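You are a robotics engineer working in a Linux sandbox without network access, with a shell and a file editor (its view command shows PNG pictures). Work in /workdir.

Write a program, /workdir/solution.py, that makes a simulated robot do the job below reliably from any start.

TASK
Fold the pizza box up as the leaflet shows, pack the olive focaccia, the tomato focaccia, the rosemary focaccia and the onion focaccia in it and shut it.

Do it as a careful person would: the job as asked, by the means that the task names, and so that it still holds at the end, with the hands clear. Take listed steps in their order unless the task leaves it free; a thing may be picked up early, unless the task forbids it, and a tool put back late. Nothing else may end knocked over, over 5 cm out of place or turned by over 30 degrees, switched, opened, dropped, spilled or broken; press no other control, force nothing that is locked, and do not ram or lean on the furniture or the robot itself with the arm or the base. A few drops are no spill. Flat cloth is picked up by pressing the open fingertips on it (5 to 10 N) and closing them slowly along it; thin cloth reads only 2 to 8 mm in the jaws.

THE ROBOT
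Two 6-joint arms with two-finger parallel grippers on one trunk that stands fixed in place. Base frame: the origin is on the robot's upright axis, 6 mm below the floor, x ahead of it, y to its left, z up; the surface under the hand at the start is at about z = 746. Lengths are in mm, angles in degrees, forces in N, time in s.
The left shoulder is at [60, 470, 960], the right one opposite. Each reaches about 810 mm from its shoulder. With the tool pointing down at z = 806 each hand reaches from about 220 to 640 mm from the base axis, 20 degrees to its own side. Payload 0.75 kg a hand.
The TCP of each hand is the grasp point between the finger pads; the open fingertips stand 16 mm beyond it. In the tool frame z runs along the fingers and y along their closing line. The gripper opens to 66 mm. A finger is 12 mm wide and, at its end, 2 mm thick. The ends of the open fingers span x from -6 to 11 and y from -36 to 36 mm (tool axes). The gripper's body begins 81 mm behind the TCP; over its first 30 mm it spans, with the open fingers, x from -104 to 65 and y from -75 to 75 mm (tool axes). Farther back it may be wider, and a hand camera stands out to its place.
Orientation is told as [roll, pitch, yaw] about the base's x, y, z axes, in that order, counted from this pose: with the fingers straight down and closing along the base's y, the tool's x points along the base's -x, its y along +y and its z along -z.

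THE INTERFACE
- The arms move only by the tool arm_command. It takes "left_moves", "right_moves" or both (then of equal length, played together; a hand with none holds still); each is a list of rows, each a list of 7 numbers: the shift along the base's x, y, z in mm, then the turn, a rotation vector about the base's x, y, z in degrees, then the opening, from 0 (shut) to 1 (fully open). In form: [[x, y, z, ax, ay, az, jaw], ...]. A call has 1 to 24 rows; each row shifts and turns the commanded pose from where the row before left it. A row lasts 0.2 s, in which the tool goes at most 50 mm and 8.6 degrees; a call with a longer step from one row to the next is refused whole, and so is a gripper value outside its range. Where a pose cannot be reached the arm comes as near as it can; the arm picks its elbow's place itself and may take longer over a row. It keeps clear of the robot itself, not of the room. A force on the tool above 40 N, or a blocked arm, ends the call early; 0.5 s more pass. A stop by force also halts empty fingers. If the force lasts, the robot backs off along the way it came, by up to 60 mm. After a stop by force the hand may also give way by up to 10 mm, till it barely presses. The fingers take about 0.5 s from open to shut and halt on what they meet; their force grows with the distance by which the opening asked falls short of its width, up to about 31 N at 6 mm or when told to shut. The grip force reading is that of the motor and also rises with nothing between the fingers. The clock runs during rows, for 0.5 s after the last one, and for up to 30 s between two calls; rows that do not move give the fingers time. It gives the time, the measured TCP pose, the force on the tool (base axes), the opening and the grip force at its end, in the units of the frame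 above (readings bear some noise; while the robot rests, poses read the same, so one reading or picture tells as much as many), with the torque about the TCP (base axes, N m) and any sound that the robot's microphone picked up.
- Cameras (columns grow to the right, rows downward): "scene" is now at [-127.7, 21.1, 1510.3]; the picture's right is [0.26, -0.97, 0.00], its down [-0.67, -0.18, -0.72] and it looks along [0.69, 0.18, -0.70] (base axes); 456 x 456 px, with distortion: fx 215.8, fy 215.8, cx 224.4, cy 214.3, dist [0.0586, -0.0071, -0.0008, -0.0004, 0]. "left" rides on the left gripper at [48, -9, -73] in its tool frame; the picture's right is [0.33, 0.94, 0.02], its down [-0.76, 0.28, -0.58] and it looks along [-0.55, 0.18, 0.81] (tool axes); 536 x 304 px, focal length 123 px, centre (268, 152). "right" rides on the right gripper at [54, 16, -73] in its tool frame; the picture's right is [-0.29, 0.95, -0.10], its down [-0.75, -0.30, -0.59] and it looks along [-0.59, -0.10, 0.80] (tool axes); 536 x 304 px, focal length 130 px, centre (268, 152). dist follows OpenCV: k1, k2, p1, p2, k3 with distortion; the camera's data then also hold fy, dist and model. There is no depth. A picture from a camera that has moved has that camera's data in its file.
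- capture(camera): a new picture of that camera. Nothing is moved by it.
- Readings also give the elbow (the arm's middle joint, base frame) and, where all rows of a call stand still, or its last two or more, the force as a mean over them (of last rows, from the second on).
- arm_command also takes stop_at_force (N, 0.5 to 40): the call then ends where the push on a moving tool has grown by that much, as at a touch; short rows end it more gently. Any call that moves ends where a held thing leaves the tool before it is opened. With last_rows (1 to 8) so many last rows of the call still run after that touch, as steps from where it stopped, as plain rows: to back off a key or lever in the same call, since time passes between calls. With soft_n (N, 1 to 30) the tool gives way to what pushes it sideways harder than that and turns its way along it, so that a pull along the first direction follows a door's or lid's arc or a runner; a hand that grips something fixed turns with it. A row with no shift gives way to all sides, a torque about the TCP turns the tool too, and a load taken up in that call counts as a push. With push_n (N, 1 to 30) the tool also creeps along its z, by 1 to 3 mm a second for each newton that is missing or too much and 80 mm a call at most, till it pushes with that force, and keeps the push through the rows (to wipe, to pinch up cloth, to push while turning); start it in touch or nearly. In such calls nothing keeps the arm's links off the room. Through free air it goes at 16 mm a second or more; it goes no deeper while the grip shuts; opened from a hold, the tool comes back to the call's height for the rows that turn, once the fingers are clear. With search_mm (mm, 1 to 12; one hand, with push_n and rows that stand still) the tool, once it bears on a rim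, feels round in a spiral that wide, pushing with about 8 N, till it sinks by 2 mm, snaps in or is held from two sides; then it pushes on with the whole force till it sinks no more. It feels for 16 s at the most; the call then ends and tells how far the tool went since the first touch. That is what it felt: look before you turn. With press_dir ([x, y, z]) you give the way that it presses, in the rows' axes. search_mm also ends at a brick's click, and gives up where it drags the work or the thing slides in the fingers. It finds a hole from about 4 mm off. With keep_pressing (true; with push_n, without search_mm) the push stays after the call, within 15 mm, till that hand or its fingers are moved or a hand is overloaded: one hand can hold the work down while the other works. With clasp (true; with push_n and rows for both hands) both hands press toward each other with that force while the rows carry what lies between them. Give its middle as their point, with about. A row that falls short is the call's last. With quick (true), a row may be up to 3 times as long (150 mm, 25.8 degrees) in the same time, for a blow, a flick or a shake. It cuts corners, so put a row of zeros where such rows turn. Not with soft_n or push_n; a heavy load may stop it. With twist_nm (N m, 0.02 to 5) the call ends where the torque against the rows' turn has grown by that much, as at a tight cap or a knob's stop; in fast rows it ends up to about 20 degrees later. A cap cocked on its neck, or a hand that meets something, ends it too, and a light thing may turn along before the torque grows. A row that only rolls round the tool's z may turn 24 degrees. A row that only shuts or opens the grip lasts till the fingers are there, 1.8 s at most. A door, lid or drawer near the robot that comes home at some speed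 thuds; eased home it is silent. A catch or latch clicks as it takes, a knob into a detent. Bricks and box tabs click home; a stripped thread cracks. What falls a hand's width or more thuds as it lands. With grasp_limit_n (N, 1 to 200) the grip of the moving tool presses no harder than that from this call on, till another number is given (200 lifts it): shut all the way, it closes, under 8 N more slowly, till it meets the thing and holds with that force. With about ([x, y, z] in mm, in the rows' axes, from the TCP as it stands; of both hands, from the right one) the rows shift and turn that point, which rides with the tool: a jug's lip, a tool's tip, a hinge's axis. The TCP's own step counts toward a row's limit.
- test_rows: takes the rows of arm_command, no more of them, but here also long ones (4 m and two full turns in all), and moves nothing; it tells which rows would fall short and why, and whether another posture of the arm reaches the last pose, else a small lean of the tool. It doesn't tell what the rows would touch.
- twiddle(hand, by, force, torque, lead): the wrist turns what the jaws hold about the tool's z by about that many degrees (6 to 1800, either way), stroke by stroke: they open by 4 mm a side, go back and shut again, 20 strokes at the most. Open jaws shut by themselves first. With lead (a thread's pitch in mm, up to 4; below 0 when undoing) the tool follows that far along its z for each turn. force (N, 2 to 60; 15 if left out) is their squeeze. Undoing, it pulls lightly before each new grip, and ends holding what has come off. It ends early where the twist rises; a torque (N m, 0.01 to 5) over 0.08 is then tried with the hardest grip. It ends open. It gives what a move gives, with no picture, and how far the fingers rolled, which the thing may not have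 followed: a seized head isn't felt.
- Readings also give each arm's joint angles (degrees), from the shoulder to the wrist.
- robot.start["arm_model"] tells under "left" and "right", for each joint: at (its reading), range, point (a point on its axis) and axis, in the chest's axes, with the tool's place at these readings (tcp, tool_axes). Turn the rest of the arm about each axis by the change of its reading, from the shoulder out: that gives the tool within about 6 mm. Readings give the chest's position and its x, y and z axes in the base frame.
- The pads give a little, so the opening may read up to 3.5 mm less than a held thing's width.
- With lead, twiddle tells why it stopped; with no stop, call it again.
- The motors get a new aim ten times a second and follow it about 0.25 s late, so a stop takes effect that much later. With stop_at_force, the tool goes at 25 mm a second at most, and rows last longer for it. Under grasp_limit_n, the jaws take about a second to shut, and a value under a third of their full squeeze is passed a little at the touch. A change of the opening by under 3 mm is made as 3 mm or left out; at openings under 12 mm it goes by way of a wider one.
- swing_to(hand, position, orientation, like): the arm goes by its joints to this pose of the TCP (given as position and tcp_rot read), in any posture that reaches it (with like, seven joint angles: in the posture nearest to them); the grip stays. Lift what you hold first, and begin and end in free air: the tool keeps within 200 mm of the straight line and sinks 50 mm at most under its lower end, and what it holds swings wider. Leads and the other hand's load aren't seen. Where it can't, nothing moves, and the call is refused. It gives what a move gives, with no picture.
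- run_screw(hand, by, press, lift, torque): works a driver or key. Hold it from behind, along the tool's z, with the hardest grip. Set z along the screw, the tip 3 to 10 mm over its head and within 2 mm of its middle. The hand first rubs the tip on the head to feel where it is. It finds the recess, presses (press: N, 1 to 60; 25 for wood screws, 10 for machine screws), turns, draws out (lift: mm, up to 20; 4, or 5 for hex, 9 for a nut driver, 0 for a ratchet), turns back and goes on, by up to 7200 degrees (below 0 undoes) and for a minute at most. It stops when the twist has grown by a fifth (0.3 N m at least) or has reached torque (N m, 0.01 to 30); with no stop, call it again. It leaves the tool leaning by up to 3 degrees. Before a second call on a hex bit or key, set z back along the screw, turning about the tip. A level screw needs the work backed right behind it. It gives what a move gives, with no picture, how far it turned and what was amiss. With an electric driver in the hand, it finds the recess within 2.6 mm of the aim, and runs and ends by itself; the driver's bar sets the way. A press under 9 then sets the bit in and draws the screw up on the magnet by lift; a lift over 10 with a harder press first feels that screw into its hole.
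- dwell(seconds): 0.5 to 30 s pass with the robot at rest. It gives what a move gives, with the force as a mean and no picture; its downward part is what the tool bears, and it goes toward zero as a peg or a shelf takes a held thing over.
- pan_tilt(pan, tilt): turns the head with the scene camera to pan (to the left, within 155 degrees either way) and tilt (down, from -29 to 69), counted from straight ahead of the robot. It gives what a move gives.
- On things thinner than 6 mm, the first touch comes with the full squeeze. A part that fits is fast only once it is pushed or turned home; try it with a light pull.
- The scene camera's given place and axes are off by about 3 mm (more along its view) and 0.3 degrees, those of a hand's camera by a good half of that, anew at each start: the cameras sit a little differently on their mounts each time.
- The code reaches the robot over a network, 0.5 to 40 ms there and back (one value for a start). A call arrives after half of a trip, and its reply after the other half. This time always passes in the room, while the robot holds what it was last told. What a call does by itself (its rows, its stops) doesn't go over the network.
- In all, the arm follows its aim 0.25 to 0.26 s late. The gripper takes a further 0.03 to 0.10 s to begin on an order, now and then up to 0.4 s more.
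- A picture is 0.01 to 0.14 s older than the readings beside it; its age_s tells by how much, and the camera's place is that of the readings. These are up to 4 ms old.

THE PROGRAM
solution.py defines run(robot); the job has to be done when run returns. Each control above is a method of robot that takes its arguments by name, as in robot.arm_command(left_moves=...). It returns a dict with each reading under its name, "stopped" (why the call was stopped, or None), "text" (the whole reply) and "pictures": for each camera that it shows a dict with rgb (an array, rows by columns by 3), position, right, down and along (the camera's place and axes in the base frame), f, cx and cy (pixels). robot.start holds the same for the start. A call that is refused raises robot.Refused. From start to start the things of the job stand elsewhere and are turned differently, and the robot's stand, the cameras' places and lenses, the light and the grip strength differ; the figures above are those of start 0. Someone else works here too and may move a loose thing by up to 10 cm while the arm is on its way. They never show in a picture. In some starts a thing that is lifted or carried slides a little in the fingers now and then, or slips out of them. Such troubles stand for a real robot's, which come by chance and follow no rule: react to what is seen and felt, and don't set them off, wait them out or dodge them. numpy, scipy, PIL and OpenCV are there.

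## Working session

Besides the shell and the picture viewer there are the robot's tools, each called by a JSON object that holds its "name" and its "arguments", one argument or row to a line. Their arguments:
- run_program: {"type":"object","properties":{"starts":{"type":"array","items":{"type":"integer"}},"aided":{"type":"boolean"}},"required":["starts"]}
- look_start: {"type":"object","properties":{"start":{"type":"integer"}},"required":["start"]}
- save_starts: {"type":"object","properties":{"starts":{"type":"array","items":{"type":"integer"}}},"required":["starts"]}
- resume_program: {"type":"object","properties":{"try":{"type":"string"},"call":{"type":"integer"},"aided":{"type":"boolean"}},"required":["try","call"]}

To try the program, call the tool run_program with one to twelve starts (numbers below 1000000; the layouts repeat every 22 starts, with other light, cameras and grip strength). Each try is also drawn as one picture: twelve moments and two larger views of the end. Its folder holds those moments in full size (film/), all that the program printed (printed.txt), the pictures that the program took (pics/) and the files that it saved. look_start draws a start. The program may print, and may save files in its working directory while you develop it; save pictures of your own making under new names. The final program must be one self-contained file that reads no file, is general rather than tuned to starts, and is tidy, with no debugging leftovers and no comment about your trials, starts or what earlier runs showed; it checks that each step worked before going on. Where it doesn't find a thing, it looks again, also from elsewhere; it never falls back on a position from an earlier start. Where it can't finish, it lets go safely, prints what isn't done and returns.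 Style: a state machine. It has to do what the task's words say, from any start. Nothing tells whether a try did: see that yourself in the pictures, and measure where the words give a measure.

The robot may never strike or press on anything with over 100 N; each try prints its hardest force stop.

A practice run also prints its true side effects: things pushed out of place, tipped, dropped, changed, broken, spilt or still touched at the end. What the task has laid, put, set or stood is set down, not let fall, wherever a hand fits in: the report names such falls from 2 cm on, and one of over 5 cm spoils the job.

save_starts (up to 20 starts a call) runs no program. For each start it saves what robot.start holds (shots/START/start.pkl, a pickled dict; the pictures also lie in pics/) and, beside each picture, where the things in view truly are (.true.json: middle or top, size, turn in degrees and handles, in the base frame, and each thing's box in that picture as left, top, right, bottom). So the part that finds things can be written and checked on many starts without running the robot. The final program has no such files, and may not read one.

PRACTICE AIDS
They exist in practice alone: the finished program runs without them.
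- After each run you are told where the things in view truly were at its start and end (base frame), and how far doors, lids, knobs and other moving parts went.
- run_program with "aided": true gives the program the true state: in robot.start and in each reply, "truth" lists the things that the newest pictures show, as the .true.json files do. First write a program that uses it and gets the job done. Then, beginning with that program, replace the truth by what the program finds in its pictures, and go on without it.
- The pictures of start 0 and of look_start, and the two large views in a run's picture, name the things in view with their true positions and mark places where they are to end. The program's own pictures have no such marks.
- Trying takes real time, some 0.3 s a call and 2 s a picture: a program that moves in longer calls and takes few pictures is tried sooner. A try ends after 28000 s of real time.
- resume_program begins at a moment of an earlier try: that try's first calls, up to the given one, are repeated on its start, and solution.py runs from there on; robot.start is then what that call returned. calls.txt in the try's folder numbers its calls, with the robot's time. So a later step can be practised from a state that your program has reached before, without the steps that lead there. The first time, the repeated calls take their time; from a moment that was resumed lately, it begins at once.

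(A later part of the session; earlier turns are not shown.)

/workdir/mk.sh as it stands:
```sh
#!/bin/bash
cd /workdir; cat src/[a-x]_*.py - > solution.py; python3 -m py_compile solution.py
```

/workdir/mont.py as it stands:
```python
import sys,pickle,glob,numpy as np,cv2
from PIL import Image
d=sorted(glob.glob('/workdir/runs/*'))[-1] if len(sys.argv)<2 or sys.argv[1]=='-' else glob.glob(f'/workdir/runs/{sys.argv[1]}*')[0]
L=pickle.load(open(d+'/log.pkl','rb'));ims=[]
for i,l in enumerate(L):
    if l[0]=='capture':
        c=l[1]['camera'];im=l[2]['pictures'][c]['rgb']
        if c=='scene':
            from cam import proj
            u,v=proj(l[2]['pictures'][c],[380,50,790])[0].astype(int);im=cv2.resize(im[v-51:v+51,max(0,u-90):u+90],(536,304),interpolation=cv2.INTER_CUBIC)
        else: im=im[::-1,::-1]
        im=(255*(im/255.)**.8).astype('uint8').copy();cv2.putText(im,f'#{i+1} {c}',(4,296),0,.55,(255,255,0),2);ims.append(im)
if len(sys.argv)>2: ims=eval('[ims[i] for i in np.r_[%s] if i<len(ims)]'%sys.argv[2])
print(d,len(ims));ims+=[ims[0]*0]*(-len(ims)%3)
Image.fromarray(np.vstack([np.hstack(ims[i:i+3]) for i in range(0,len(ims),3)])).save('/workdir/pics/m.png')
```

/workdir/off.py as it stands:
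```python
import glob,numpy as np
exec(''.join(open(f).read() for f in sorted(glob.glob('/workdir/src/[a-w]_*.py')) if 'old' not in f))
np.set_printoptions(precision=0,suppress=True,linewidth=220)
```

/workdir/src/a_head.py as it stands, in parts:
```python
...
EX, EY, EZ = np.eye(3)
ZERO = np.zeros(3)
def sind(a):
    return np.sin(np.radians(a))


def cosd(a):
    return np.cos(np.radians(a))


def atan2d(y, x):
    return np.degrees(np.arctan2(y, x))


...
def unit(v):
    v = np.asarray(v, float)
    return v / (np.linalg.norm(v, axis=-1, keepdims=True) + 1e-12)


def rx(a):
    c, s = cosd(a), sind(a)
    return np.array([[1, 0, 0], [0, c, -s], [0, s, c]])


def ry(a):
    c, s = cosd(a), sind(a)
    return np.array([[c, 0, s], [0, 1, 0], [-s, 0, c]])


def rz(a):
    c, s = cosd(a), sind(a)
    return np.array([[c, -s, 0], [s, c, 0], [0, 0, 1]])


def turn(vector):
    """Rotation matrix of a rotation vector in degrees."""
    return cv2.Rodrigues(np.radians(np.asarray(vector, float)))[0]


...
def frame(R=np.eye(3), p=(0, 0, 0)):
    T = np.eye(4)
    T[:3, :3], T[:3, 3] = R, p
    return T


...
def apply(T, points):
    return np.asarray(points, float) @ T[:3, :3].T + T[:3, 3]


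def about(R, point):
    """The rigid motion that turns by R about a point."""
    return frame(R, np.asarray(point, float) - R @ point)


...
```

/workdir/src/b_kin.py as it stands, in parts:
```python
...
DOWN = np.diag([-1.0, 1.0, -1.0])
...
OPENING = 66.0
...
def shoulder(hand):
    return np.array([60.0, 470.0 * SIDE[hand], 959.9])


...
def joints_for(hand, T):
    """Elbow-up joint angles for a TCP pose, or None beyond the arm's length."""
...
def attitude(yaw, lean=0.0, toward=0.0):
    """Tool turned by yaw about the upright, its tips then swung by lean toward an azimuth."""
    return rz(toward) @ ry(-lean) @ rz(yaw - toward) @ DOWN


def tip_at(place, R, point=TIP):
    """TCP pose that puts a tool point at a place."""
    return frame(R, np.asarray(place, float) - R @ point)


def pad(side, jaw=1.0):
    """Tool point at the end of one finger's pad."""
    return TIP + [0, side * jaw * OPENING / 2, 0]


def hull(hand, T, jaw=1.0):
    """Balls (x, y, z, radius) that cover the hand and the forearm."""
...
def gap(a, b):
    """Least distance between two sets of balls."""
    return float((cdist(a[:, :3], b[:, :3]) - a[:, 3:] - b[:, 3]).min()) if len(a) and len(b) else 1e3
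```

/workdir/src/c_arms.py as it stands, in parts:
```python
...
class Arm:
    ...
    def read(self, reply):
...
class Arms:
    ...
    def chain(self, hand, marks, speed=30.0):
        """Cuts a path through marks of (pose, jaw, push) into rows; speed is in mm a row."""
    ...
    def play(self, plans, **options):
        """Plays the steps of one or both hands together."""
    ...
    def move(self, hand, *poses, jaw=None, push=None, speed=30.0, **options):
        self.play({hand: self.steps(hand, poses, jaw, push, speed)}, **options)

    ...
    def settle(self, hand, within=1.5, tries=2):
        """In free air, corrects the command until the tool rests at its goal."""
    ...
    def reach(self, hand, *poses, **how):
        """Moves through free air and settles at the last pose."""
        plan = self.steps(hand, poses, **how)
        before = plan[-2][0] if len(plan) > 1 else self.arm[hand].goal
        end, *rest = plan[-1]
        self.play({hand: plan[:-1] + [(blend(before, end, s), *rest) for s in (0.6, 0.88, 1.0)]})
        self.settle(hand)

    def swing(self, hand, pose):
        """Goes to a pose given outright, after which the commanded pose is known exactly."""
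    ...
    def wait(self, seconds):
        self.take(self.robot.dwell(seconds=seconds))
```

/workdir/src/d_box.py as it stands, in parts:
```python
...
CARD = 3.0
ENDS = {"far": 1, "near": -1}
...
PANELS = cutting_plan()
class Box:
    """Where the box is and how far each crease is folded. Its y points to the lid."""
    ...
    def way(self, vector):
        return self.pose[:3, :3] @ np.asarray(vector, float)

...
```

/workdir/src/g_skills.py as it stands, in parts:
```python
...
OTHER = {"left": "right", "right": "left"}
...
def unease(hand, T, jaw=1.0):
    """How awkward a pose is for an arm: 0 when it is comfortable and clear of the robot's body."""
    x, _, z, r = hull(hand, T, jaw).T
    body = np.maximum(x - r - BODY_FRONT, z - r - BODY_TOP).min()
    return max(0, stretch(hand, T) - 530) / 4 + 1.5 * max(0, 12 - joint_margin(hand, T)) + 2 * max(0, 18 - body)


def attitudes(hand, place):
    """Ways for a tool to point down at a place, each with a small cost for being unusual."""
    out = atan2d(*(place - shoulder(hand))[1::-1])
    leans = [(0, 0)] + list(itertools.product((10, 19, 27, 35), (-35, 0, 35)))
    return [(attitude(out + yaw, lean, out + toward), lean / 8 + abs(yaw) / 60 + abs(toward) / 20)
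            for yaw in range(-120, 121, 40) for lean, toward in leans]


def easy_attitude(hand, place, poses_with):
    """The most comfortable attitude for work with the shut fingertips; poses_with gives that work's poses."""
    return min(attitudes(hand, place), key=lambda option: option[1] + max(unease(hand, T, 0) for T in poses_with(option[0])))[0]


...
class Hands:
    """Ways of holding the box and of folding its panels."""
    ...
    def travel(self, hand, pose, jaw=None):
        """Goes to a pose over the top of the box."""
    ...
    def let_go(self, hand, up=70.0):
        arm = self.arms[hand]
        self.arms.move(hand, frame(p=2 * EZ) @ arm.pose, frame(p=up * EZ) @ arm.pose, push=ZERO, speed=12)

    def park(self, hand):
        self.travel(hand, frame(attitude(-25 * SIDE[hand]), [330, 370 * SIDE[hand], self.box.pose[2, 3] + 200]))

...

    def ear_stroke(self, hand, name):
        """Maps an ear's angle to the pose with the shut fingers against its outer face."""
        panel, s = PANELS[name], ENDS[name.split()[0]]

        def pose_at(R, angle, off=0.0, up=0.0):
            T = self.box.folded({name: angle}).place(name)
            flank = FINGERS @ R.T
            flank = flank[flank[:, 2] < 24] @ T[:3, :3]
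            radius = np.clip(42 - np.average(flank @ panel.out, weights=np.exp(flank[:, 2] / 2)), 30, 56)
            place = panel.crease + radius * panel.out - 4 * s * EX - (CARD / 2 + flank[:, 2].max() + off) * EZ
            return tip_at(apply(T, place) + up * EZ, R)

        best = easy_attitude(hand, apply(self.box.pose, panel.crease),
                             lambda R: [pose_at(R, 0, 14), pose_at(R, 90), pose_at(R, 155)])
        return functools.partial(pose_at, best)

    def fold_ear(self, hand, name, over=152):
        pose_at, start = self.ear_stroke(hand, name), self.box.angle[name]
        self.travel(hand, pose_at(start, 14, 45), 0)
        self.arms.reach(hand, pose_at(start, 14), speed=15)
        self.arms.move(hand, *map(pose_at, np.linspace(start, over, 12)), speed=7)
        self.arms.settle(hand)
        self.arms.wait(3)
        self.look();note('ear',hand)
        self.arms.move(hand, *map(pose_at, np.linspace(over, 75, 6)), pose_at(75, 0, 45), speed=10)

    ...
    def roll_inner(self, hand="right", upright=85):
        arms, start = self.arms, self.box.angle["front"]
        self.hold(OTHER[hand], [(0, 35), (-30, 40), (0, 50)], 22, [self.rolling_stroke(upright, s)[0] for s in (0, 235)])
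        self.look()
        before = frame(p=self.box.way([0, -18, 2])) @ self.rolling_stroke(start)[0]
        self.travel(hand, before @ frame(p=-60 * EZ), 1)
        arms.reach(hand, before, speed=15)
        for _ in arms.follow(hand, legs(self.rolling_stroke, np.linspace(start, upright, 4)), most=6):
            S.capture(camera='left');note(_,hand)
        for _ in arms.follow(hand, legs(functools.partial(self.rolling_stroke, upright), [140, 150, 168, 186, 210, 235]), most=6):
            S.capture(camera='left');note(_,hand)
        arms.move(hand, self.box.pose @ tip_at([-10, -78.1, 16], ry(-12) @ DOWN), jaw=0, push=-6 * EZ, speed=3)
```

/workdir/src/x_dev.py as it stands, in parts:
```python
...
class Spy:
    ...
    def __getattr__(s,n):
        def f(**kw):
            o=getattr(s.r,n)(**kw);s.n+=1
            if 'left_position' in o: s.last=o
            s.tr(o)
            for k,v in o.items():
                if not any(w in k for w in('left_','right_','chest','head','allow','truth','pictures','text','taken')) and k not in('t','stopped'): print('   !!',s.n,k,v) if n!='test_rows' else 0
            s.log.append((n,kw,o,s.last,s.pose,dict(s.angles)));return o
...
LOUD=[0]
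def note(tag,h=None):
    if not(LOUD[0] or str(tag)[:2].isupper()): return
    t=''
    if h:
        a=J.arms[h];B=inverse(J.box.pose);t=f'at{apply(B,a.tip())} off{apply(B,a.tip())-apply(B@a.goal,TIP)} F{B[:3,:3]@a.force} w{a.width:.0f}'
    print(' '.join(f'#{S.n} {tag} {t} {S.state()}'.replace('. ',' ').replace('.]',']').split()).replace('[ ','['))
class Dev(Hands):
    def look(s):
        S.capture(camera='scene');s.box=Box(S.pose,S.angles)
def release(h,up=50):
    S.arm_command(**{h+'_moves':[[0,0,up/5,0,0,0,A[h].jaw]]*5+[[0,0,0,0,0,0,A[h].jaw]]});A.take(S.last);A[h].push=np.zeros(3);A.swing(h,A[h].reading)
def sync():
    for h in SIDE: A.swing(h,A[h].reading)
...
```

```bash
cd /workdir && python3 - <<'E'
s=open('src/g_skills.py').read()
i=s.index('        arms.move(hand, self.box.pose @ tip_at([-10, -78.1, 16]')
s=s[:i]+'''        arms.move(hand, self.front_grip(22), jaw=0, push=3 * EZ, speed=3)
        for rock in (6, -6, 6, -6, 6, -6):
            arms.move(hand, self.front_grip(arms[hand].width, rock))
            if arms[hand].width < 10.5:
                break
        arms.move(hand, self.front_grip(), push=-4 * EZ)
        self.let_go(OTHER[hand])
        arms.move(hand, jaw=0.5, push=ZERO)

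    def front_grip(self, width=10.0, rock=0.0):
        """Pose of the right hand with the rolled front wall between its fingers."""
        return self.box.pose @ tip_at([-10, -83 + width / 2, 15], rx(rock) @ ry(-12) @ DOWN)

    def hold_front(self):
        grip = self.front_grip()
        self.travel("right", grip @ frame(p=-55 * EZ), 0.6)
        self.arms.reach("right", grip, speed=15)
        self.arms.move("right", jaw=0)
        self.arms.move("right", push=-8 * EZ)

    def lid_frame(self, slope):
        """Takes the flat lid to where it is with the back wall and lid together at a slope."""
        return self.box.pose @ about(rx(slope), PANELS["back"].crease)

    def raising_pose(self, slope):
        """Pose of the left hand with its lower finger behind the end of the lid."""
        place = apply(self.lid_frame(slope), [0, 298, -CARD / 2 - 24 * max(0, sind(45 - slope))])
        return tip_at(place, self.box.pose[:3, :3] @ rx(np.clip(slope, 45, 75) - 90) @ DOWN, pad(1))

    def raise_back(self):
        arms, grip = self.arms, self.arms["right"].goal
        nod = about(turn(self.box.way(13 * EX)), apply(self.box.pose, PANELS["front"].crease))
        self.travel("left", frame(p=self.box.way(45 * EY)) @ self.raising_pose(8) @ frame(p=-45 * EZ), 1)
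        arms.move("right", nod @ grip, push=-3 * EZ, speed=3)
        self.look();note('nod','right')
        arms.reach("left", self.raising_pose(8), speed=15)
        arms.move("right", grip, push=-8 * EZ, speed=3)
        arms.move("left", *map(self.raising_pose, np.linspace(8, 103, 12)), speed=18)
        arms.wait(2);self.look();note('up','left')
        arms.move("left", *map(self.raising_pose, np.linspace(103, 40, 8)), self.raising_pose(40) @ frame(p=-50 * EZ), speed=18)

    def wing_pose(self, s, twist, reach, back=0.0, slope=58.0):
        """Pose of the left hand pointing down along a wing's crease, twisted and then shifted out from the crease."""
        spin = ry(-s * twist)
        return self.lid_frame(slope) @ tip_at([97 * s, 238 + back, 0] + spin @ (reach * s * EX), spin @ rx(-90) @ DOWN)

    def fold_wing(self, end, over=130):
        arms, s = self.arms, ENDS[end]
        self.travel("left", self.wing_pose(s, 0, 30, 100), 1)
        arms.reach("left", self.wing_pose(s, 0, 30), speed=20)
        arms.move("left", jaw=0);note('pinch','left')
        arms.move("left", *[self.wing_pose(s, a, 30) for a in np.linspace(0, over, 9)], speed=10)
        arms.wait(1);self.look();note('twisted','left')
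        arms.move("left", *[self.wing_pose(s, a, 30) for a in np.linspace(over, 70, 4)], speed=10)
        arms.move("left", jaw=0.4)
        arms.move("left", self.wing_pose(s, 70, 30, 100));self.look();note('off','left')

        def squeezing(angle, back=0.0):
            edge, behind = 39 * np.array([s * cosd(angle), 0, sind(angle)]), np.array([-22 * s, 0, -3])
            across = unit(edge - behind) if angle < 120 else EZ
            width = (edge - behind) @ across
            pose = tip_at([97 * s, 232 + back, 0] + behind, ry(atan2d(across[0], across[2])) @ rx(-90) @ DOWN, pad(1, width / OPENING))
            return self.lid_frame(58) @ pose, width / OPENING, ZERO

        start = squeezing(74)[0] @ frame(p=-4 * EY)
        self.travel("left", start @ frame(p=-105 * EZ), 1)
        arms.reach("left", start, speed=20);self.look();note('astride','left');S.capture(camera='left')
        for a in (74, 95, 115, 135, 155):
            arms.play({"left": arms.chain("left", [squeezing(a)], 5)});note(a,'left')
        arms.move("left", jaw=0)
        arms.wait(1);note('flat','left');S.capture(camera='left')
        arms.move("left", start, jaw=1, speed=8)
        arms.move("left", start @ frame(p=-105 * EZ))


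'''
s=s.replace("[(0, 35), (-30, 40), (0, 50)], 22, [self.rolling","[(0, 35), (-30, 40), (0, 50)], 18, [self.rolling")
open('src/g_skills.py','w').write(s)
E
cat > /tmp/u.py <<'E'
exec(open('off.py').read())
J=Hands();J.box=Box(frame(rz(3),[381,93,737]))
for a in(8,45,75,103): T=J.raising_pose(a);print(a,joints_for('left',T),unease('left',T))
for s in(1,-1):
  for a in(0,65,130): T=J.wing_pose(s,a,30);print(s,a,joints_for('left',T),unease('left',T),joints_for('left',J.wing_pose(s,a,30,100)))
E
python3 /tmp/u.py
```

```text
8 [-10.  26. 131.  63.  52. -60.] 0.0
45 [  2.   2. 127.  54.  60. -28.] 0.0
75 [ 34.   6. 101.  13.  64.  33.] 0.0
103 [45. 19. 82. 11. 68. 45.] 0.0
1 0 [12. 26. 94. 38. 57. -5.] 0.0 [ 5. 17. 90. 34. 71. -3.]
1 65 [ 15.  23.  96.  37.  56. -66.] 0.0 [  9.  14.  92.  33.  70. -64.]
1 130 [  16.   18.  105.   39.   53. -133.] 0.0 [   9.    8.  100.   34.   68. -130.]
-1 0 [ 30. -12. 147.  48.  36.  -5.] 0.0 [ 16. -29. 141.  35.  61.   4.]
-1 65 [ 33.  -9. 141.  45.  38.  67.] 0.0 [ 21. -25. 135.  34.  60.  74.]
-1 130 [ 28.  -5. 136.  45.  40. 128.] 0.0 [ 17. -19. 131.  35.  61. 134.]
```

```bash
cd /workdir && ./mk.sh <<'E'
def trial():
    release('left');release('right',70);sync();J.look();LOUD[0]=1
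    J.park('left');J.hold_front();note('HOLD','right')
    for e in ENDS:
        J.look();J.fold_ear('left',e+' back ear');J.look();note('CALL')
        if J.box.angle[e+' back ear']<60: return
    J.raise_back();J.look();note('CALL')
    if J.box.angle['back']<30: return
    for e in ENDS:
        J.fold_wing(e);J.look();note('CALL')
E
```

```text
(no output)
```

{"name": "resume_program", "arguments": {
  "try": "049_start20",
  "call": 253,
  "aided": true
}}

```text
start 20: the program ran to its end; ended at 472 s after 36 calls; force stops 1, the hardest at 40 N; side effects: focaccia box front is still touched; focaccia box inner is still touched; focaccia box left back ear is still touched; picture: runs/050_start20/film.png
truly, at the start (base frame, mm): pizza box middle [388.0, 48.0, 737.0], turned -1.0 degrees; olive focaccia middle [294.0, -323.0, 758.0], turned -96.0 degrees; pizza box inside top [388.0, 49.0, 738.0], turned -1.0 degrees; tomato focaccia middle [346.0, -236.0, 758.0], turned -102.0 degrees; rosemary focaccia middle [368.0, -342.0, 758.0], turned 90.0 degrees; onion focaccia middle [452.0, -270.0, 758.0], turned -172.0 degrees; pizza box front wall middle [386.0, -58.0, 737.0], turned to -0.0 degrees (shut 90.0, open 0.0); pizza box wall top middle [385.0, -86.0, 737.0], turned to -0.0 degrees (shut 90.0, open 0.0); pizza box left side middle [262.0, 50.0, 737.0], turned to 0.0 degrees (shut 90.0, open 0.0); pizza box left front ear middle [260.0, -57.0, 737.0], turned to -0.0 degrees (shut 90.0, open 0.0); pizza box inner wall middle [385.0, -112.0, 737.0], turned to -0.0 degrees (shut 90.0, open 0.0); pizza box back wall middle [390.0, 153.0, 737.0], turned to -0.0 degrees (shut 90.0, open 0.0); pizza box right side middle [513.0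, 45.0, 737.0], turned to 0.0 degrees (shut 90.0, open 0.0); pizza box right front ear middle [511.0, -62.0, 737.0], turned to -0.0 degrees (shut 90.0, open 0.0); serving board middle [365.0, -292.0, 742.0], turned -119.0 degrees; pizza box left back ear middle [264.0, 155.0, 737.0], turned to 0.0 degrees (shut 90.0, open 0.0)
truly, at the end (base frame, mm): pizza box middle [384.0, 85.0, 737.0], turned 4.0 degrees; olive focaccia middle [294.0, -323.0, 758.0], turned -96.0 degrees; pizza box inside top [384.0, 86.0, 738.0], turned 4.0 degrees; tomato focaccia middle [346.0, -236.0, 758.0], turned -102.0 degrees; rosemary focaccia middle [368.0, -342.0, 758.0], turned 90.0 degrees; onion focaccia middle [452.0, -270.0, 758.0], turned -172.0 degrees; pizza box inner wall middle [389.0, 10.0, 762.0], turned to 97.0 degrees (shut 90.0, open 0.0); pizza box front wall middle [390.0, 3.0, 761.0], turned to 89.6 degrees (shut 90.0, open 0.0); pizza box wall top middle [389.0, 6.0, 785.0], turned to 83.5 degrees (shut 90.0, open 0.0); pizza box back wall middle [377.0, 190.0, 737.0], turned to 0.0 degrees (shut 90.0, open 0.0); pizza box left side middle [282.0, 78.0, 761.0], turned to 88.9 degrees (shut 90.0, open 0.0); pizza box right back ear middle [453.0, 169.0, 761.0], turned to 86.5 degrees (shut 90.0, open 0.0); pizza box right side middle [486.0, 92.0, 761.0], turned to 88.8 degrees (shut 90.0, open 0.0); pizza box lid middle [370.0, 290.0, 737.0], turned to -0.0 degrees (shut 90.0, open 0.0); pizza box left lid wing middle [255.0, 286.0, 737.0], turned to 0.2 degrees (shut 90.0, open 0.0); pizza box right lid wing middle [485.0, 301.0, 737.0], turned to 0.2 degrees (shut 90.0, open 0.0)
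truly, parts that move: pizza box front wall turns from 90 (shut) to 0 (open) degrees: -0 at the start, -0 to 90.4 on the way, 89.6 at the end; pizza box wall top turns from 90 (shut) to 0 (open) degrees: -0 at the start, -0 to 93.1 on the way, 83.5 at the end; pizza box left side turns from 90 (shut) to 0 (open) degrees: 0 at the start, 0 to 90.1 on the way, 88.9 at the end; pizza box left front ear turns from 90 (shut) to 0 (open) degrees: -0 at the start, -0 to -0 on the way, -0 at the end; pizza box inner wall turns from 90 (shut) to 0 (open) degrees: -0 at the start, -0 to 107.9 on the way, 97 at the end; pizza box back wall turns from 90 (shut) to 0 (open) degrees: -0 at the start, -0 to 1.2 on the way, 0 at the end; pizza box right side turns from 90 (shut) to 0 (open) degrees: 0 at the start, 0 to 90.1 on the way, 88.8 at the end; pizza box right front ear turns from 90 (shut) to 0 (open) degrees: -0 at the start, -0 to -0 on the way, -0 at the end
   !! 2 stops so far 1, the hardest at 40 N
   !! 3 stops so far 1, the hardest at 40 N
   !! 4 stops so far 1, the hardest at 40 N
   !! 5 stops so far 1, the hardest at 40 N
   !! 6 stops so far 1, the hardest at 40 N
   !! 7 stops so far 1, the hardest at 40 N
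   !! 9 stops so far 1, the hardest at 40 N
   !! 10 stops so far 1, the hardest at 40 N
   !! 11 stops so far 1, the hardest at 40 N
   !! 12 stops so far 1, the hardest at 40 N
   !! 13 stops so far 1, the hardest at 40 N
   !! 14 stops so far 1, the hardest at 40 N
#14 HOLD at[-9 -78 14] off[1 0 -1] F[0 2 14] w8 [380 93]y3 fs=89 front=90 inner=99 nbe=-10 ns=89 top=82
   !! 16 stops so far 1, the hardest at 40 N
   !! 17 stops so far 1, the hardest at 40 N
   !! 18 stops so far 1, the hardest at 40 N
   !! 19 stops so far 1, the hardest at 40 N
   !! 20 stops so far 1, the hardest at 40 N
   !! 21 stops so far 1, the hardest at 40 N
   !! 22 stops so far 1, the hardest at 40 N
   !! 23 stops so far 1, the hardest at 40 N
#24 ear at[67 45 21] off[0 -1 0] F[0 0 1] w0 [380 93]y3 fbe=150
   !! 25 stops so far 1, the hardest at 40 N
#26 CALL [380 93]y3 fbe=86
   !! 28 stops so far 1, the hardest at 40 N
   !! 29 stops so far 1, the hardest at 40 N
   !! 30 stops so far 1, the hardest at 40 N
   !! 31 stops so far 1, the hardest at 40 N
   !! 32 stops so far 1, the hardest at 40 N
   !! 33 stops so far 1, the hardest at 40 N
   !! 34 stops so far 1, the hardest at 40 N
   !! 35 stops so far 2, the hardest at 40 N
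   !! 35 stopped in row 1 (left hand) the arm was blocked (hand on the other arm); the commanded pose is now the measured one
#36 TROUBLE stopped in row 1 (left hand): the arm was blocked (hand on the other arm); the commanded p [384 85]y4 inner=97 nbe=109 top=84
```

```bash
cd /workdir && python3 - <<'E'
s=open('src/g_skills.py').read()
s=s.replace('''def easy_attitude(hand, place, poses_with):
    """The most comfortable attitude for work with the shut fingertips; poses_with gives that work's poses."""
    return min(attitudes(hand, place), key=lambda option: option[1] + max(unease(hand, T, 0) for T in poses_with(option[0])))[0]
''','''def easy_attitude(hand, place, poses_with, avoid=()):
    """The most comfortable attitude for work with the shut fingertips; poses_with gives that work's poses."""

    def cost(option):
        return option[1] + max(unease(hand, T, 0) + max(0, 30 - gap(hull(hand, T, 0), avoid)) for T in poses_with(option[0]))

    return min(attitudes(hand, place), key=cost)[0]
''')
s=s.replace('''pose_at(R, 90), pose_at(R, 155)])''','''pose_at(R, 90), pose_at(R, 155)], avoid)''').replace("def ear_stroke(self, hand, name):","def ear_stroke(self, hand, name, avoid=()):")
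s=s.replace("pose_at, start = self.ear_stroke(hand, name), self","pose_at, start = self.ear_stroke(hand, name, hull(OTHER[hand], self.arms[OTHER[hand]].goal, 0)), self")
open('src/g_skills.py','w').write(s)
s=open('src/x_dev.py').read()
s=s.replace("'text','taken')","'text','taken','so far')")
open('src/x_dev.py','w').write(s)
E
cat > /tmp/u.py <<'E'
exec(open('off.py').read())
J=Hands();J.box=Box(frame(rz(3),[381,93,737]),{'far side':89,'near side':89})
R=hull('right',J.front_grip(),0)
for e in ENDS:
  for av in((),R):
    f=J.ear_stroke('left',e+' back ear',av);print(e,[round(gap(hull('left',f(a),0),R)) for a in(0,90,110,152)],f(0)[:3,2]*100,f(0)[:3,0]*100)
E
python3 /tmp/u.py; cat > /tmp/t.py <<'E'
def trial():
    release('left');release('right',70);sync();J.look();LOUD[0]=1
    J.park('left');J.hold_front();note('HOLD','right')
    for e in ENDS:
        J.look();J.fold_ear('left',e+' back ear');J.look();note('CALL')
        if J.box.angle[e+' back ear']<60: return
    J.raise_back();J.look();note('CALL')
    if J.box.angle['back']<30: return
    for e in ENDS:
        J.fold_wing(e);J.look();note('CALL')
E
./mk.sh < /tmp/t.py
```

```text
far [106, 46, 36, 25] [   0.    0. -100.] [-83.  55.   0.]
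far [106, 68, 46, 33] [ 14. -10. -98.] [-98. -12. -13.]
near [79, 20, 2, -2] [   0.    0. -100.] [100.   4.   0.]
near [93, 59, 45, 11] [ -2. -33. -95.] [ 74.  63. -23.]
```

{"name": "resume_program", "arguments": {
  "try": "049_start20",
  "call": 253,
  "aided": true
}}

```text
start 20: the program ran to its end; ended at 506 s after 52 calls; force stops 0; side effects: focaccia box front is still touched; focaccia box inner is still touched; picture: runs/051_start20/film.png
truly, at the start (base frame, mm): pizza box middle [388.0, 48.0, 737.0], turned -1.0 degrees; olive focaccia middle [294.0, -323.0, 758.0], turned -96.0 degrees; pizza box inside top [388.0, 49.0, 738.0], turned -1.0 degrees; tomato focaccia middle [346.0, -236.0, 758.0], turned -102.0 degrees; rosemary focaccia middle [368.0, -342.0, 758.0], turned 90.0 degrees; onion focaccia middle [452.0, -270.0, 758.0], turned -172.0 degrees; pizza box front wall middle [386.0, -58.0, 737.0], turned to -0.0 degrees (shut 90.0, open 0.0); pizza box wall top middle [385.0, -86.0, 737.0], turned to -0.0 degrees (shut 90.0, open 0.0); pizza box left side middle [262.0, 50.0, 737.0], turned to 0.0 degrees (shut 90.0, open 0.0); pizza box left front ear middle [260.0, -57.0, 737.0], turned to -0.0 degrees (shut 90.0, open 0.0); pizza box inner wall middle [385.0, -112.0, 737.0], turned to -0.0 degrees (shut 90.0, open 0.0); pizza box back wall middle [390.0, 153.0, 737.0], turned to -0.0 degrees (shut 90.0, open 0.0); pizza box right side middle [513.0, 45.0, 737.0], turned to 0.0 degrees (shut 90.0, open 0.0); pizza box right front ear middle [511.0, -62.0, 737.0], turned to -0.0 degrees (shut 90.0, open 0.0); serving board middle [365.0, -292.0, 742.0], turned -119.0 degrees; pizza box left back ear middle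 [264.0, 155.0, 737.0], turned to 0.0 degrees (shut 90.0, open 0.0)
truly, at the end (base frame, mm): pizza box middle [383.0, 90.0, 737.0], turned 3.0 degrees; olive focaccia middle [294.0, -323.0, 758.0], turned -96.0 degrees; pizza box inside top [383.0, 91.0, 738.0], turned 3.0 degrees; tomato focaccia middle [346.0, -236.0, 758.0], turned -102.0 degrees; rosemary focaccia middle [368.0, -342.0, 758.0], turned 90.0 degrees; onion focaccia middle [452.0, -270.0, 758.0], turned -172.0 degrees; pizza box inner wall middle [386.0, 15.0, 762.0], turned to 95.5 degrees (shut 90.0, open 0.0); pizza box front wall middle [386.0, 8.0, 761.0], turned to 89.7 degrees (shut 90.0, open 0.0); pizza box wall top middle [386.0, 11.0, 785.0], turned to 85.0 degrees (shut 90.0, open 0.0); pizza box left front ear middle [314.0, 8.0, 761.0], turned to 89.6 degrees (shut 90.0, open 0.0); pizza box left side middle [281.0, 85.0, 761.0], turned to 89.0 degrees (shut 90.0, open 0.0); pizza box right side middle [484.0, 94.0, 761.0], turned to 89.0 degrees (shut 90.0, open 0.0); pizza box lid flap middle [369.0, 386.0, 782.0], turned to 1.1 degrees (shut 90.0, open 0.0); pizza box right back ear middle [454.0, 173.0, 761.0], turned to 86.3 degrees (shut 90.0, open 0.0); pizza box back wall middle [378.0, 195.0, 738.0], turned to 1.8 degrees (shut 90.0, open 0.0); pizza box lid middle [373.0, 293.0, 758.0], turned to 12.7 degrees (shut 90.0, open 0.0)
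truly, parts that move: pizza box front wall turns from 90 (shut) to 0 (open) degrees: -0 at the start, -0 to 89.7 on the way, 89.7 at the end; pizza box wall top turns from 90 (shut) to 0 (open) degrees: -0 at the start, -0 to 85 on the way, 85 at the end; pizza box left side turns from 90 (shut) to 0 (open) degrees: 0 at the start, 0 to 89 on the way, 89 at the end; pizza box left front ear turns from 90 (shut) to 0 (open) degrees: -0 at the start, -0 to 89.6 on the way, 89.6 at the end; pizza box inner wall turns from 90 (shut) to 0 (open) degrees: -0 at the start, -0 to 98.8 on the way, 95.5 at the end; pizza box back wall turns from 90 (shut) to 0 (open) degrees: -0 at the start, -1.4 to 1.8 on the way, 1.8 at the end; pizza box right side turns from 90 (shut) to 0 (open) degrees: 0 at the start, 0 to 89 on the way, 89 at the end; pizza box right front ear turns from 90 (shut) to 0 (open) degrees: -0 at the start, -0 to -0 on the way, -0 at the end
#14 HOLD at[-10 -78 15] off[0 0 -0] F[1 3 13] w8 [380 93]y3 fs=89 front=90 inner=99 nbe=-10 nfe=90 ns=89 top=82
#23 ear at[71 47 19] off[0 0 -1] F[3 -2 -1] w0 [380 93]y3 fbe=150
#25 CALL [380 93]y3 fbe=86
#36 ear at[-62 49 21] off[6 5 0] F[-1 14 5] w0 [381 92]y3 nbe=136
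#38 CALL [381 92]y3 nbe=79
#42 nod at[-11 -79 -2] off[0 -1 -1] F[2 5 1] w8 [382 89]y3 tilt12 back=-1
#50 up at[-1 3 238] off[-0 1 1] F[-3 3 -1] w66 [383 90]y3 back=2 inner=96 lid=13 top=85
#52 CALL [383 90]y3 flap=1
```

```bash
cd /workdir && python3 lg.py - 30 52; python3 mont.py - 6:12
```

```text
30 arm L1 [-140 109 23]r[8 -8 -135]F[-1 -1 -2]w0 rF[0 2 12] [380 93 737] inner=99 front=90 top=82 nfe=90 ns=89 fs=89 nbe=-10 fbe=86
31 arm L24 [-58 52 25]r[8 -9 -136]F[-2 4 1]w0 rF[-0 2 12] [381 93 737] nbe=127
32 arm L2 [-60 45 25]r[8 -9 -135]F[-4 10 4]w0 rF[-0 1 12] [381 93 737] nbe=135
33 arm L1 [-60 44 25]r[8 -9 -134]F[-3 14 4]w0 rF[-1 -2 14] [381 92 737]
34 arm L1 [-61 43 25]r[8 -9 -134]F[-2 16 5]w0 rF[-2 -3 14] [381 92 737] nbe=137
35 dwe lF[-1 15 6] rF[-1 -3 14] [381 92 737] nbe=136
36 cap lF[-1 15 6] rF[-1 -3 14] [381 92 737]
37 arm L16 [-60 90 72]r[9 -9 -137]F[-1 -1 -3]w0 rF[-0 3 11] [381 92 737] nbe=79
38 cap lF[-1 -1 -3] rF[-0 3 11] [381 92 737]
39 arm L24 [6 318 71]r[-39 -7 -10]F[2 -0 1]w66 rF[-1 0 11] [381 92 737]
40 arm L4 [11 347 72]r[-45 -2 6]F[0 -0 0]w66 rF[0 1 10] [381 92 737]
41 arm lF[1 0 0] R5 [-10 -82 -7]r[12 -10 -4]F[2 5 1]w8 [382 89 754] back=-1
42 cap lF[1 0 0] rF[2 5 1] [382 89 754]
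43 arm L8 [8 271 39]r[-45 -1 6]F[1 0 1]w66 rF[2 5 1] [382 89 754]
44 arm L1 [8 274 42]r[-45 -1 6]F[2 -1 -2]w66 rF[2 3 2] [382 89 754]
45 arm L1 [9 276 43]r[-46 -1 6]F[1 0 -1]w66 rF[2 4 2] [382 89 754]
46 arm lF[1 -0 -1] R5 [-9 -82 11]r[-1 -11 -2]F[-4 -5 12]w8 [383 89 737] inner=98 top=83 lid=7
47 arm L24 [-4 13 247]r[-18 1 3]F[-4 3 -1]w66 rF[-1 -5 10] [383 90 737] inner=96 top=85 back=2 lid=13
48 arm L1 [-4 -2 244]r[-18 1 3]F[-3 3 -2]w66 rF[-0 -4 10] [383 90 737]
49 dwe lF[-3 2 -1] rF[-1 -4 9] [383 90 737]
50 cap lF[-3 2 -1] rF[-1 -4 9] [383 90 737]
51 arm L22 [8 259 205]r[-47 -1 5]F[-1 -0 -3]w66 rF[-1 -5 10] [383 90 737] flap=1
52 cap lF[-1 -0 -3] rF[-1 -5 10] [383 90 737]
/workdir/runs/051_start20 5
```

View /workdir/pics/m.png

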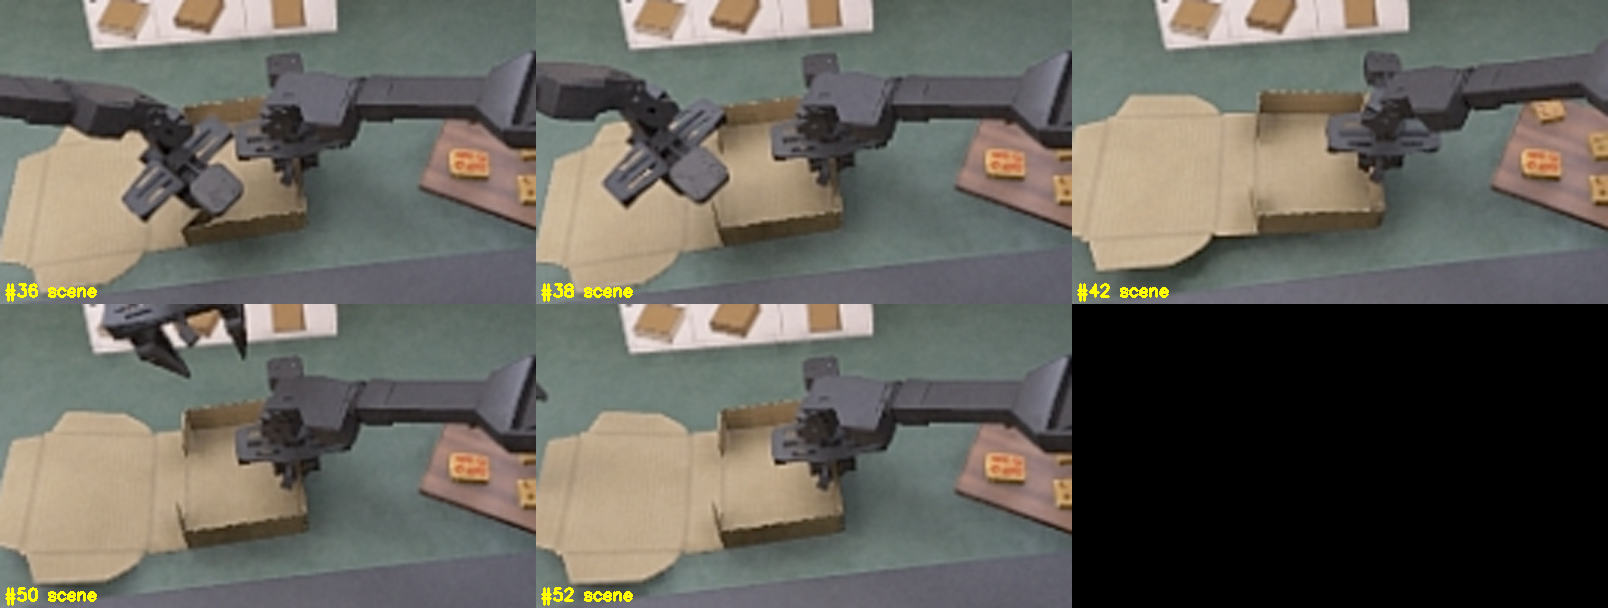

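```bash
cd /workdir && cat > /tmp/u.py <<'E'
exec(open('off.py').read())
J=Hands();J.box=Box(frame(rz(3),[381,93,737]),{'far side':89,'near side':89})
for e in ENDS:
 f=J.ear_stroke('left',e+' back ear').func;place=apply(J.box.pose,PANELS[e+' back ear'].crease);out=atan2d(*(place-shoulder('left'))[1::-1])
 for gx,lean in((-10,12),(30,12),(-45,5)):
  G=J.box.pose@tip_at([gx,-78,15],ry(-lean)@DOWN);R=hull('right',G,0);res=[]
  for yaw in range(-140,141,20):
   for ln in(0,10,19,27,35):
    for tw in(-70,-35,0,35):
      A=attitude(out+yaw,ln,out+tw);P=[f(A,a) for a in(0,90,130,168)]
      g=min(gap(hull('left',T,0),R) for T in P);u=max(unease('left',T,0) for T in P);res.append((u+max(0,45-g),round(g),round(u),yaw,ln,tw))
  print(e,gx,round(unease('right',G,0)),[r[1:] for r in sorted(res)[:3]])
E
python3 /tmp/u.py
```

```text
far -10 6 [(46, 0, -40, 35, -35), (46, 0, 40, 19, -70), (47, 0, -20, 19, -70)]
far 30 15 [(45, 0, -40, 35, -35), (46, 0, 20, 35, -70), (46, 0, 80, 35, -70)]
far -45 5 [(45, 0, 0, 19, -70), (46, 0, -80, 35, -70), (46, 0, -60, 35, -70)]
near -10 6 [(34, 1, -60, 35, -70), (29, 0, 20, 35, -70), (28, 0, 120, 35, -70)]
near 30 15 [(39, 3, 140, 35, -70), (37, 2, 140, 27, -70), (33, 0, 120, 35, -70)]
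near -45 5 [(30, 0, 100, 35, -70), (29, 0, -80, 35, -70), (29, 1, -60, 35, -70)]
```

```bash
cd /workdir && python3 - <<'E'
s=open('src/g_skills.py').read()
s=s.replace("(10, 19, 27, 35), (-35, 0, 35)))","(12, 24, 35), (-70, -35, 0, 35, 70)))").replace("abs(toward) / 20","abs(toward) / 30").replace("range(-120, 121, 40)","range(-120, 121, 30)")
s=s.replace("max(0, 30 - gap(hull(hand, T, 0), avoid))","max(0, 35 - gap(hull(hand, T, 0), avoid))")
s=s.replace("        self.arms.settle(hand)\n        self.arms.wait(3)\n        self.look();note('ear'","        self.arms.settle(hand, tries=1)\n        self.look();note('ear'")
open('src/g_skills.py','w').write(s)
E
sed -i "s/e+' back ear');J.look/e+' back ear',168);J.look/" /tmp/t.py; ./mk.sh < /tmp/t.py
```

```text
(no output)
```

{"name": "resume_program", "arguments": {
  "try": "049_start20",
  "call": 253,
  "aided": true
}}

```text
start 20: the program ran to its end; ended at 580 s after 109 calls; force stops 0; side effects: focaccia box front is still touched; focaccia box inner is still touched; picture: runs/052_start20/film.png
truly, at the start (base frame, mm): pizza box middle [388.0, 48.0, 737.0], turned -1.0 degrees; olive focaccia middle [294.0, -323.0, 758.0], turned -96.0 degrees; pizza box inside top [388.0, 49.0, 738.0], turned -1.0 degrees; tomato focaccia middle [346.0, -236.0, 758.0], turned -102.0 degrees; rosemary focaccia middle [368.0, -342.0, 758.0], turned 90.0 degrees; onion focaccia middle [452.0, -270.0, 758.0], turned -172.0 degrees; pizza box front wall middle [386.0, -58.0, 737.0], turned to -0.0 degrees (shut 90.0, open 0.0); pizza box wall top middle [385.0, -86.0, 737.0], turned to -0.0 degrees (shut 90.0, open 0.0); pizza box left side middle [262.0, 50.0, 737.0], turned to 0.0 degrees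 (shut 90.0, open 0.0); pizza box left front ear middle [260.0, -57.0, 737.0], turned to -0.0 degrees (shut 90.0, open 0.0); pizza box inner wall middle [385.0, -112.0, 737.0], turned to -0.0 degrees (shut 90.0, open 0.0); pizza box back wall middle [390.0, 153.0, 737.0], turned to -0.0 degrees (shut 90.0, open 0.0); pizza box right side middle [513.0, 45.0, 737.0], turned to 0.0 degrees (shut 90.0, open 0.0); pizza box right front ear middle [511.0, -62.0, 737.0], turned to -0.0 degrees (shut 90.0, open 0.0); serving board middle [365.0, -292.0, 742.0], turned -119.0 degrees; pizza box left back ear middle [264.0, 155.0, 737.0], turned to 0.0 degrees (shut 90.0, open 0.0)
truly, at the end (base frame, mm): pizza box middle [382.0, 92.0, 737.0], turned 3.0 degrees; olive focaccia middle [294.0, -323.0, 758.0], turned -96.0 degrees; pizza box inside top [382.0, 93.0, 738.0], turned 3.0 degrees; tomato focaccia middle [346.0, -236.0, 758.0], turned -102.0 degrees; rosemary focaccia middle [368.0, -342.0, 758.0], turned 90.0 degrees; onion focaccia middle [452.0, -270.0, 758.0], turned -172.0 degrees; pizza box inner wall middle [385.0, 17.0, 762.0], turned to 96.4 degrees (shut 90.0, open 0.0); pizza box front wall middle [386.0, 10.0, 761.0], turned to 90.0 degrees (shut 90.0, open 0.0); pizza box wall top middle [385.0, 14.0, 785.0], turned to 84.2 degrees (shut 90.0, open 0.0); pizza box left side middle [280.0, 87.0, 761.0], turned to 89.0 degrees (shut 90.0, open 0.0); pizza box right side middle [484.0, 96.0, 761.0], turned to 89.0 degrees (shut 90.0, open 0.0); pizza box lid flap middle [370.0, 343.0, 877.0], turned to 1.4 degrees (shut 90.0, open 0.0); pizza box left lid wing middle [258.0, 266.0, 818.0], turned to 0.2 degrees (shut 90.0, open 0.0); pizza box left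 back ear middle [303.0, 167.0, 761.0], turned to 89.0 degrees (shut 90.0, open 0.0); pizza box back wall middle [377.0, 192.0, 752.0], turned to 39.4 degrees (shut 90.0, open 0.0); pizza box right back ear middle [453.0, 174.0, 761.0], turned to 88.0 degrees (shut 90.0, open 0.0)
truly, parts that move: pizza box front wall turns from 90 (shut) to 0 (open) degrees: -0 at the start, -0 to 90.4 on the way, 90 at the end; pizza box wall top turns from 90 (shut) to 0 (open) degrees: -0 at the start, -0 to 84.2 on the way, 84.2 at the end; pizza box left side turns from 90 (shut) to 0 (open) degrees: 0 at the start, 0 to 89 on the way, 89 at the end; pizza box left front ear turns from 90 (shut) to 0 (open) degrees: -0 at the start, -0 to 89.8 on the way, 89.6 at the end; pizza box inner wall turns from 90 (shut) to 0 (open) degrees: -0 at the start, -0 to 98.8 on the way, 96.4 at the end; pizza box back wall turns from 90 (shut) to 0 (open) degrees: -0 at the start, -1.4 to 90.5 on the way, 39.4 at the end; pizza box right side turns from 90 (shut) to 0 (open) degrees: 0 at the start, 0 to 89 on the way, 89 at the end; pizza box right front ear turns from 90 (shut) to 0 (open) degrees: -0 at the start, -0 to 89.6 on the way, 89.6 at the end
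#13 HOLD at[-8 -76 17] off[2 2 2] F[0 2 10] w8 [382 94]y3 fs=89 front=90 inner=99 nbe=-10 nfe=90 ns=89 top=82
#22 ear at[82 38 19] off[-0 -0 -1] F[2 -1 1] w0 [382 94]y3 fbe=165
#24 CALL [382 94]y3 fbe=88
#33 ear at[-83 34 21] off[2 1 1] F[3 -2 -1] w0 [382 94]y3 nbe=167
#35 CALL [382 94]y3
#38 nod at[-10 -79 1] off[-0 -1 1] F[0 3 3] w8 [380 90]y3 tilt12 back=-1
#46 up at[-1 2 235] off[1 1 1] F[-2 4 -1] w66 [382 91]y3 tilt1 back=90 flap=2 inner=96 lid=14 top=84
#48 CALL [382 91]y3 back=39 lid=0 nbe=89
#53 pinch at[126 165 129] off[-1 0 -3] F[3 -0 -0] w0 [382 91]y3
#57 twisted at[76 145 145] off[-2 -0 -0] F[3 -1 -1] w0 [382 91]y3
#61 off at[107 194 232] off[-0 1 -0] F[0 -1 -1] w26 [382 91]y3
#66 astride at[93 143 139] off[-1 -1 0] F[-3 2 1] w66 [382 91]y3
#68 74 at[92 145 137] off[0 -1 -0] F[4 -2 -0] w52 [382 91]y3 ffe=90
#69 95 at[84 145 138] off[-0 -1 0] F[4 -2 0] w46 [382 91]y3
#70 115 at[79 147 137] off[1 -1 1] F[4 0 -1] w39 [382 91]y3
#71 135 at[75 151 135] off[-0 -0 1] F[3 -2 -0] w31 [382 91]y3
#72 155 at[75 155 132] off[-0 -0 1] F[1 -1 -0] w20 [382 91]y3
#74 flat at[75 156 132] off[-0 0 1] F[1 -1 -0] w0 [382 92]y3
#78 CALL [382 92]y3
#83 pinch at[-128 164 131] off[-1 -0 -2] F[0 -1 1] w0 [382 92]y3
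#87 twisted at[-79 143 145] off[-2 -2 -0] F[-2 1 -0] w0 [382 92]y3
#91 off at[-110 190 234] off[-3 -4 2] F[0 -0 -2] w26 [382 92]y3
#97 astride at[-97 144 135] off[-3 -0 -3] F[0 -1 1] w66 [382 92]y3
#99 74 at[-93 148 133] off[-2 1 -3] F[-0 -2 1] w52 [382 92]y3
#100 95 at[-86 146 134] off[-2 0 -3] F[-2 1 0] w46 [382 92]y3
#101 115 at[-80 148 133] off[-2 0 -3] F[-3 1 0] w39 [382 92]y3
#102 135 at[-75 150 132] off[-0 -1 -3] F[-2 2 0] w31 [382 92]y3
#103 155 at[-76 154 129] off[-1 -1 -2] F[-1 -1 2] w20 [382 92]y3
#105 flat at[-77 156 128] off[-2 -0 -3] F[-0 -1 1] w0 [382 92]y3
#109 CALL [382 92]y3
```

```bash
cd /workdir && python3 - <<'E'
s=open('src/g_skills.py').read()
s=s.replace("back=0.0, slope=58.0):","back=0.0):").replace("return self.lid_frame(slope) @ tip_at([97","return self.box.place(\"lid\") @ tip_at([97").replace("self.lid_frame(58)","self.box.place(\"lid\")")
s=s.replace("def fold_wing(self, end, over=130):","def fold_wing(self, end, over=130, time=1):").replace("arms.wait(1);self.look();note('twisted','left')","arms.wait(time);S.capture(camera='left');note('twisted','left')").replace("arms.reach(\"left\", start, speed=20);self.look();","arms.reach(\"left\", start, speed=20);")
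open('src/g_skills.py','w').write(s)
E
./mk.sh <<'E'
def trial():
    A['right'].jaw=0;A.swing('left',A['left'].reading);J.look();LOUD[0]=1
    for e,t in zip(ENDS,(30,6)):
        J.fold_wing(e,130,t);J.look();note('CALL')
E
```

```text
(no output)
```

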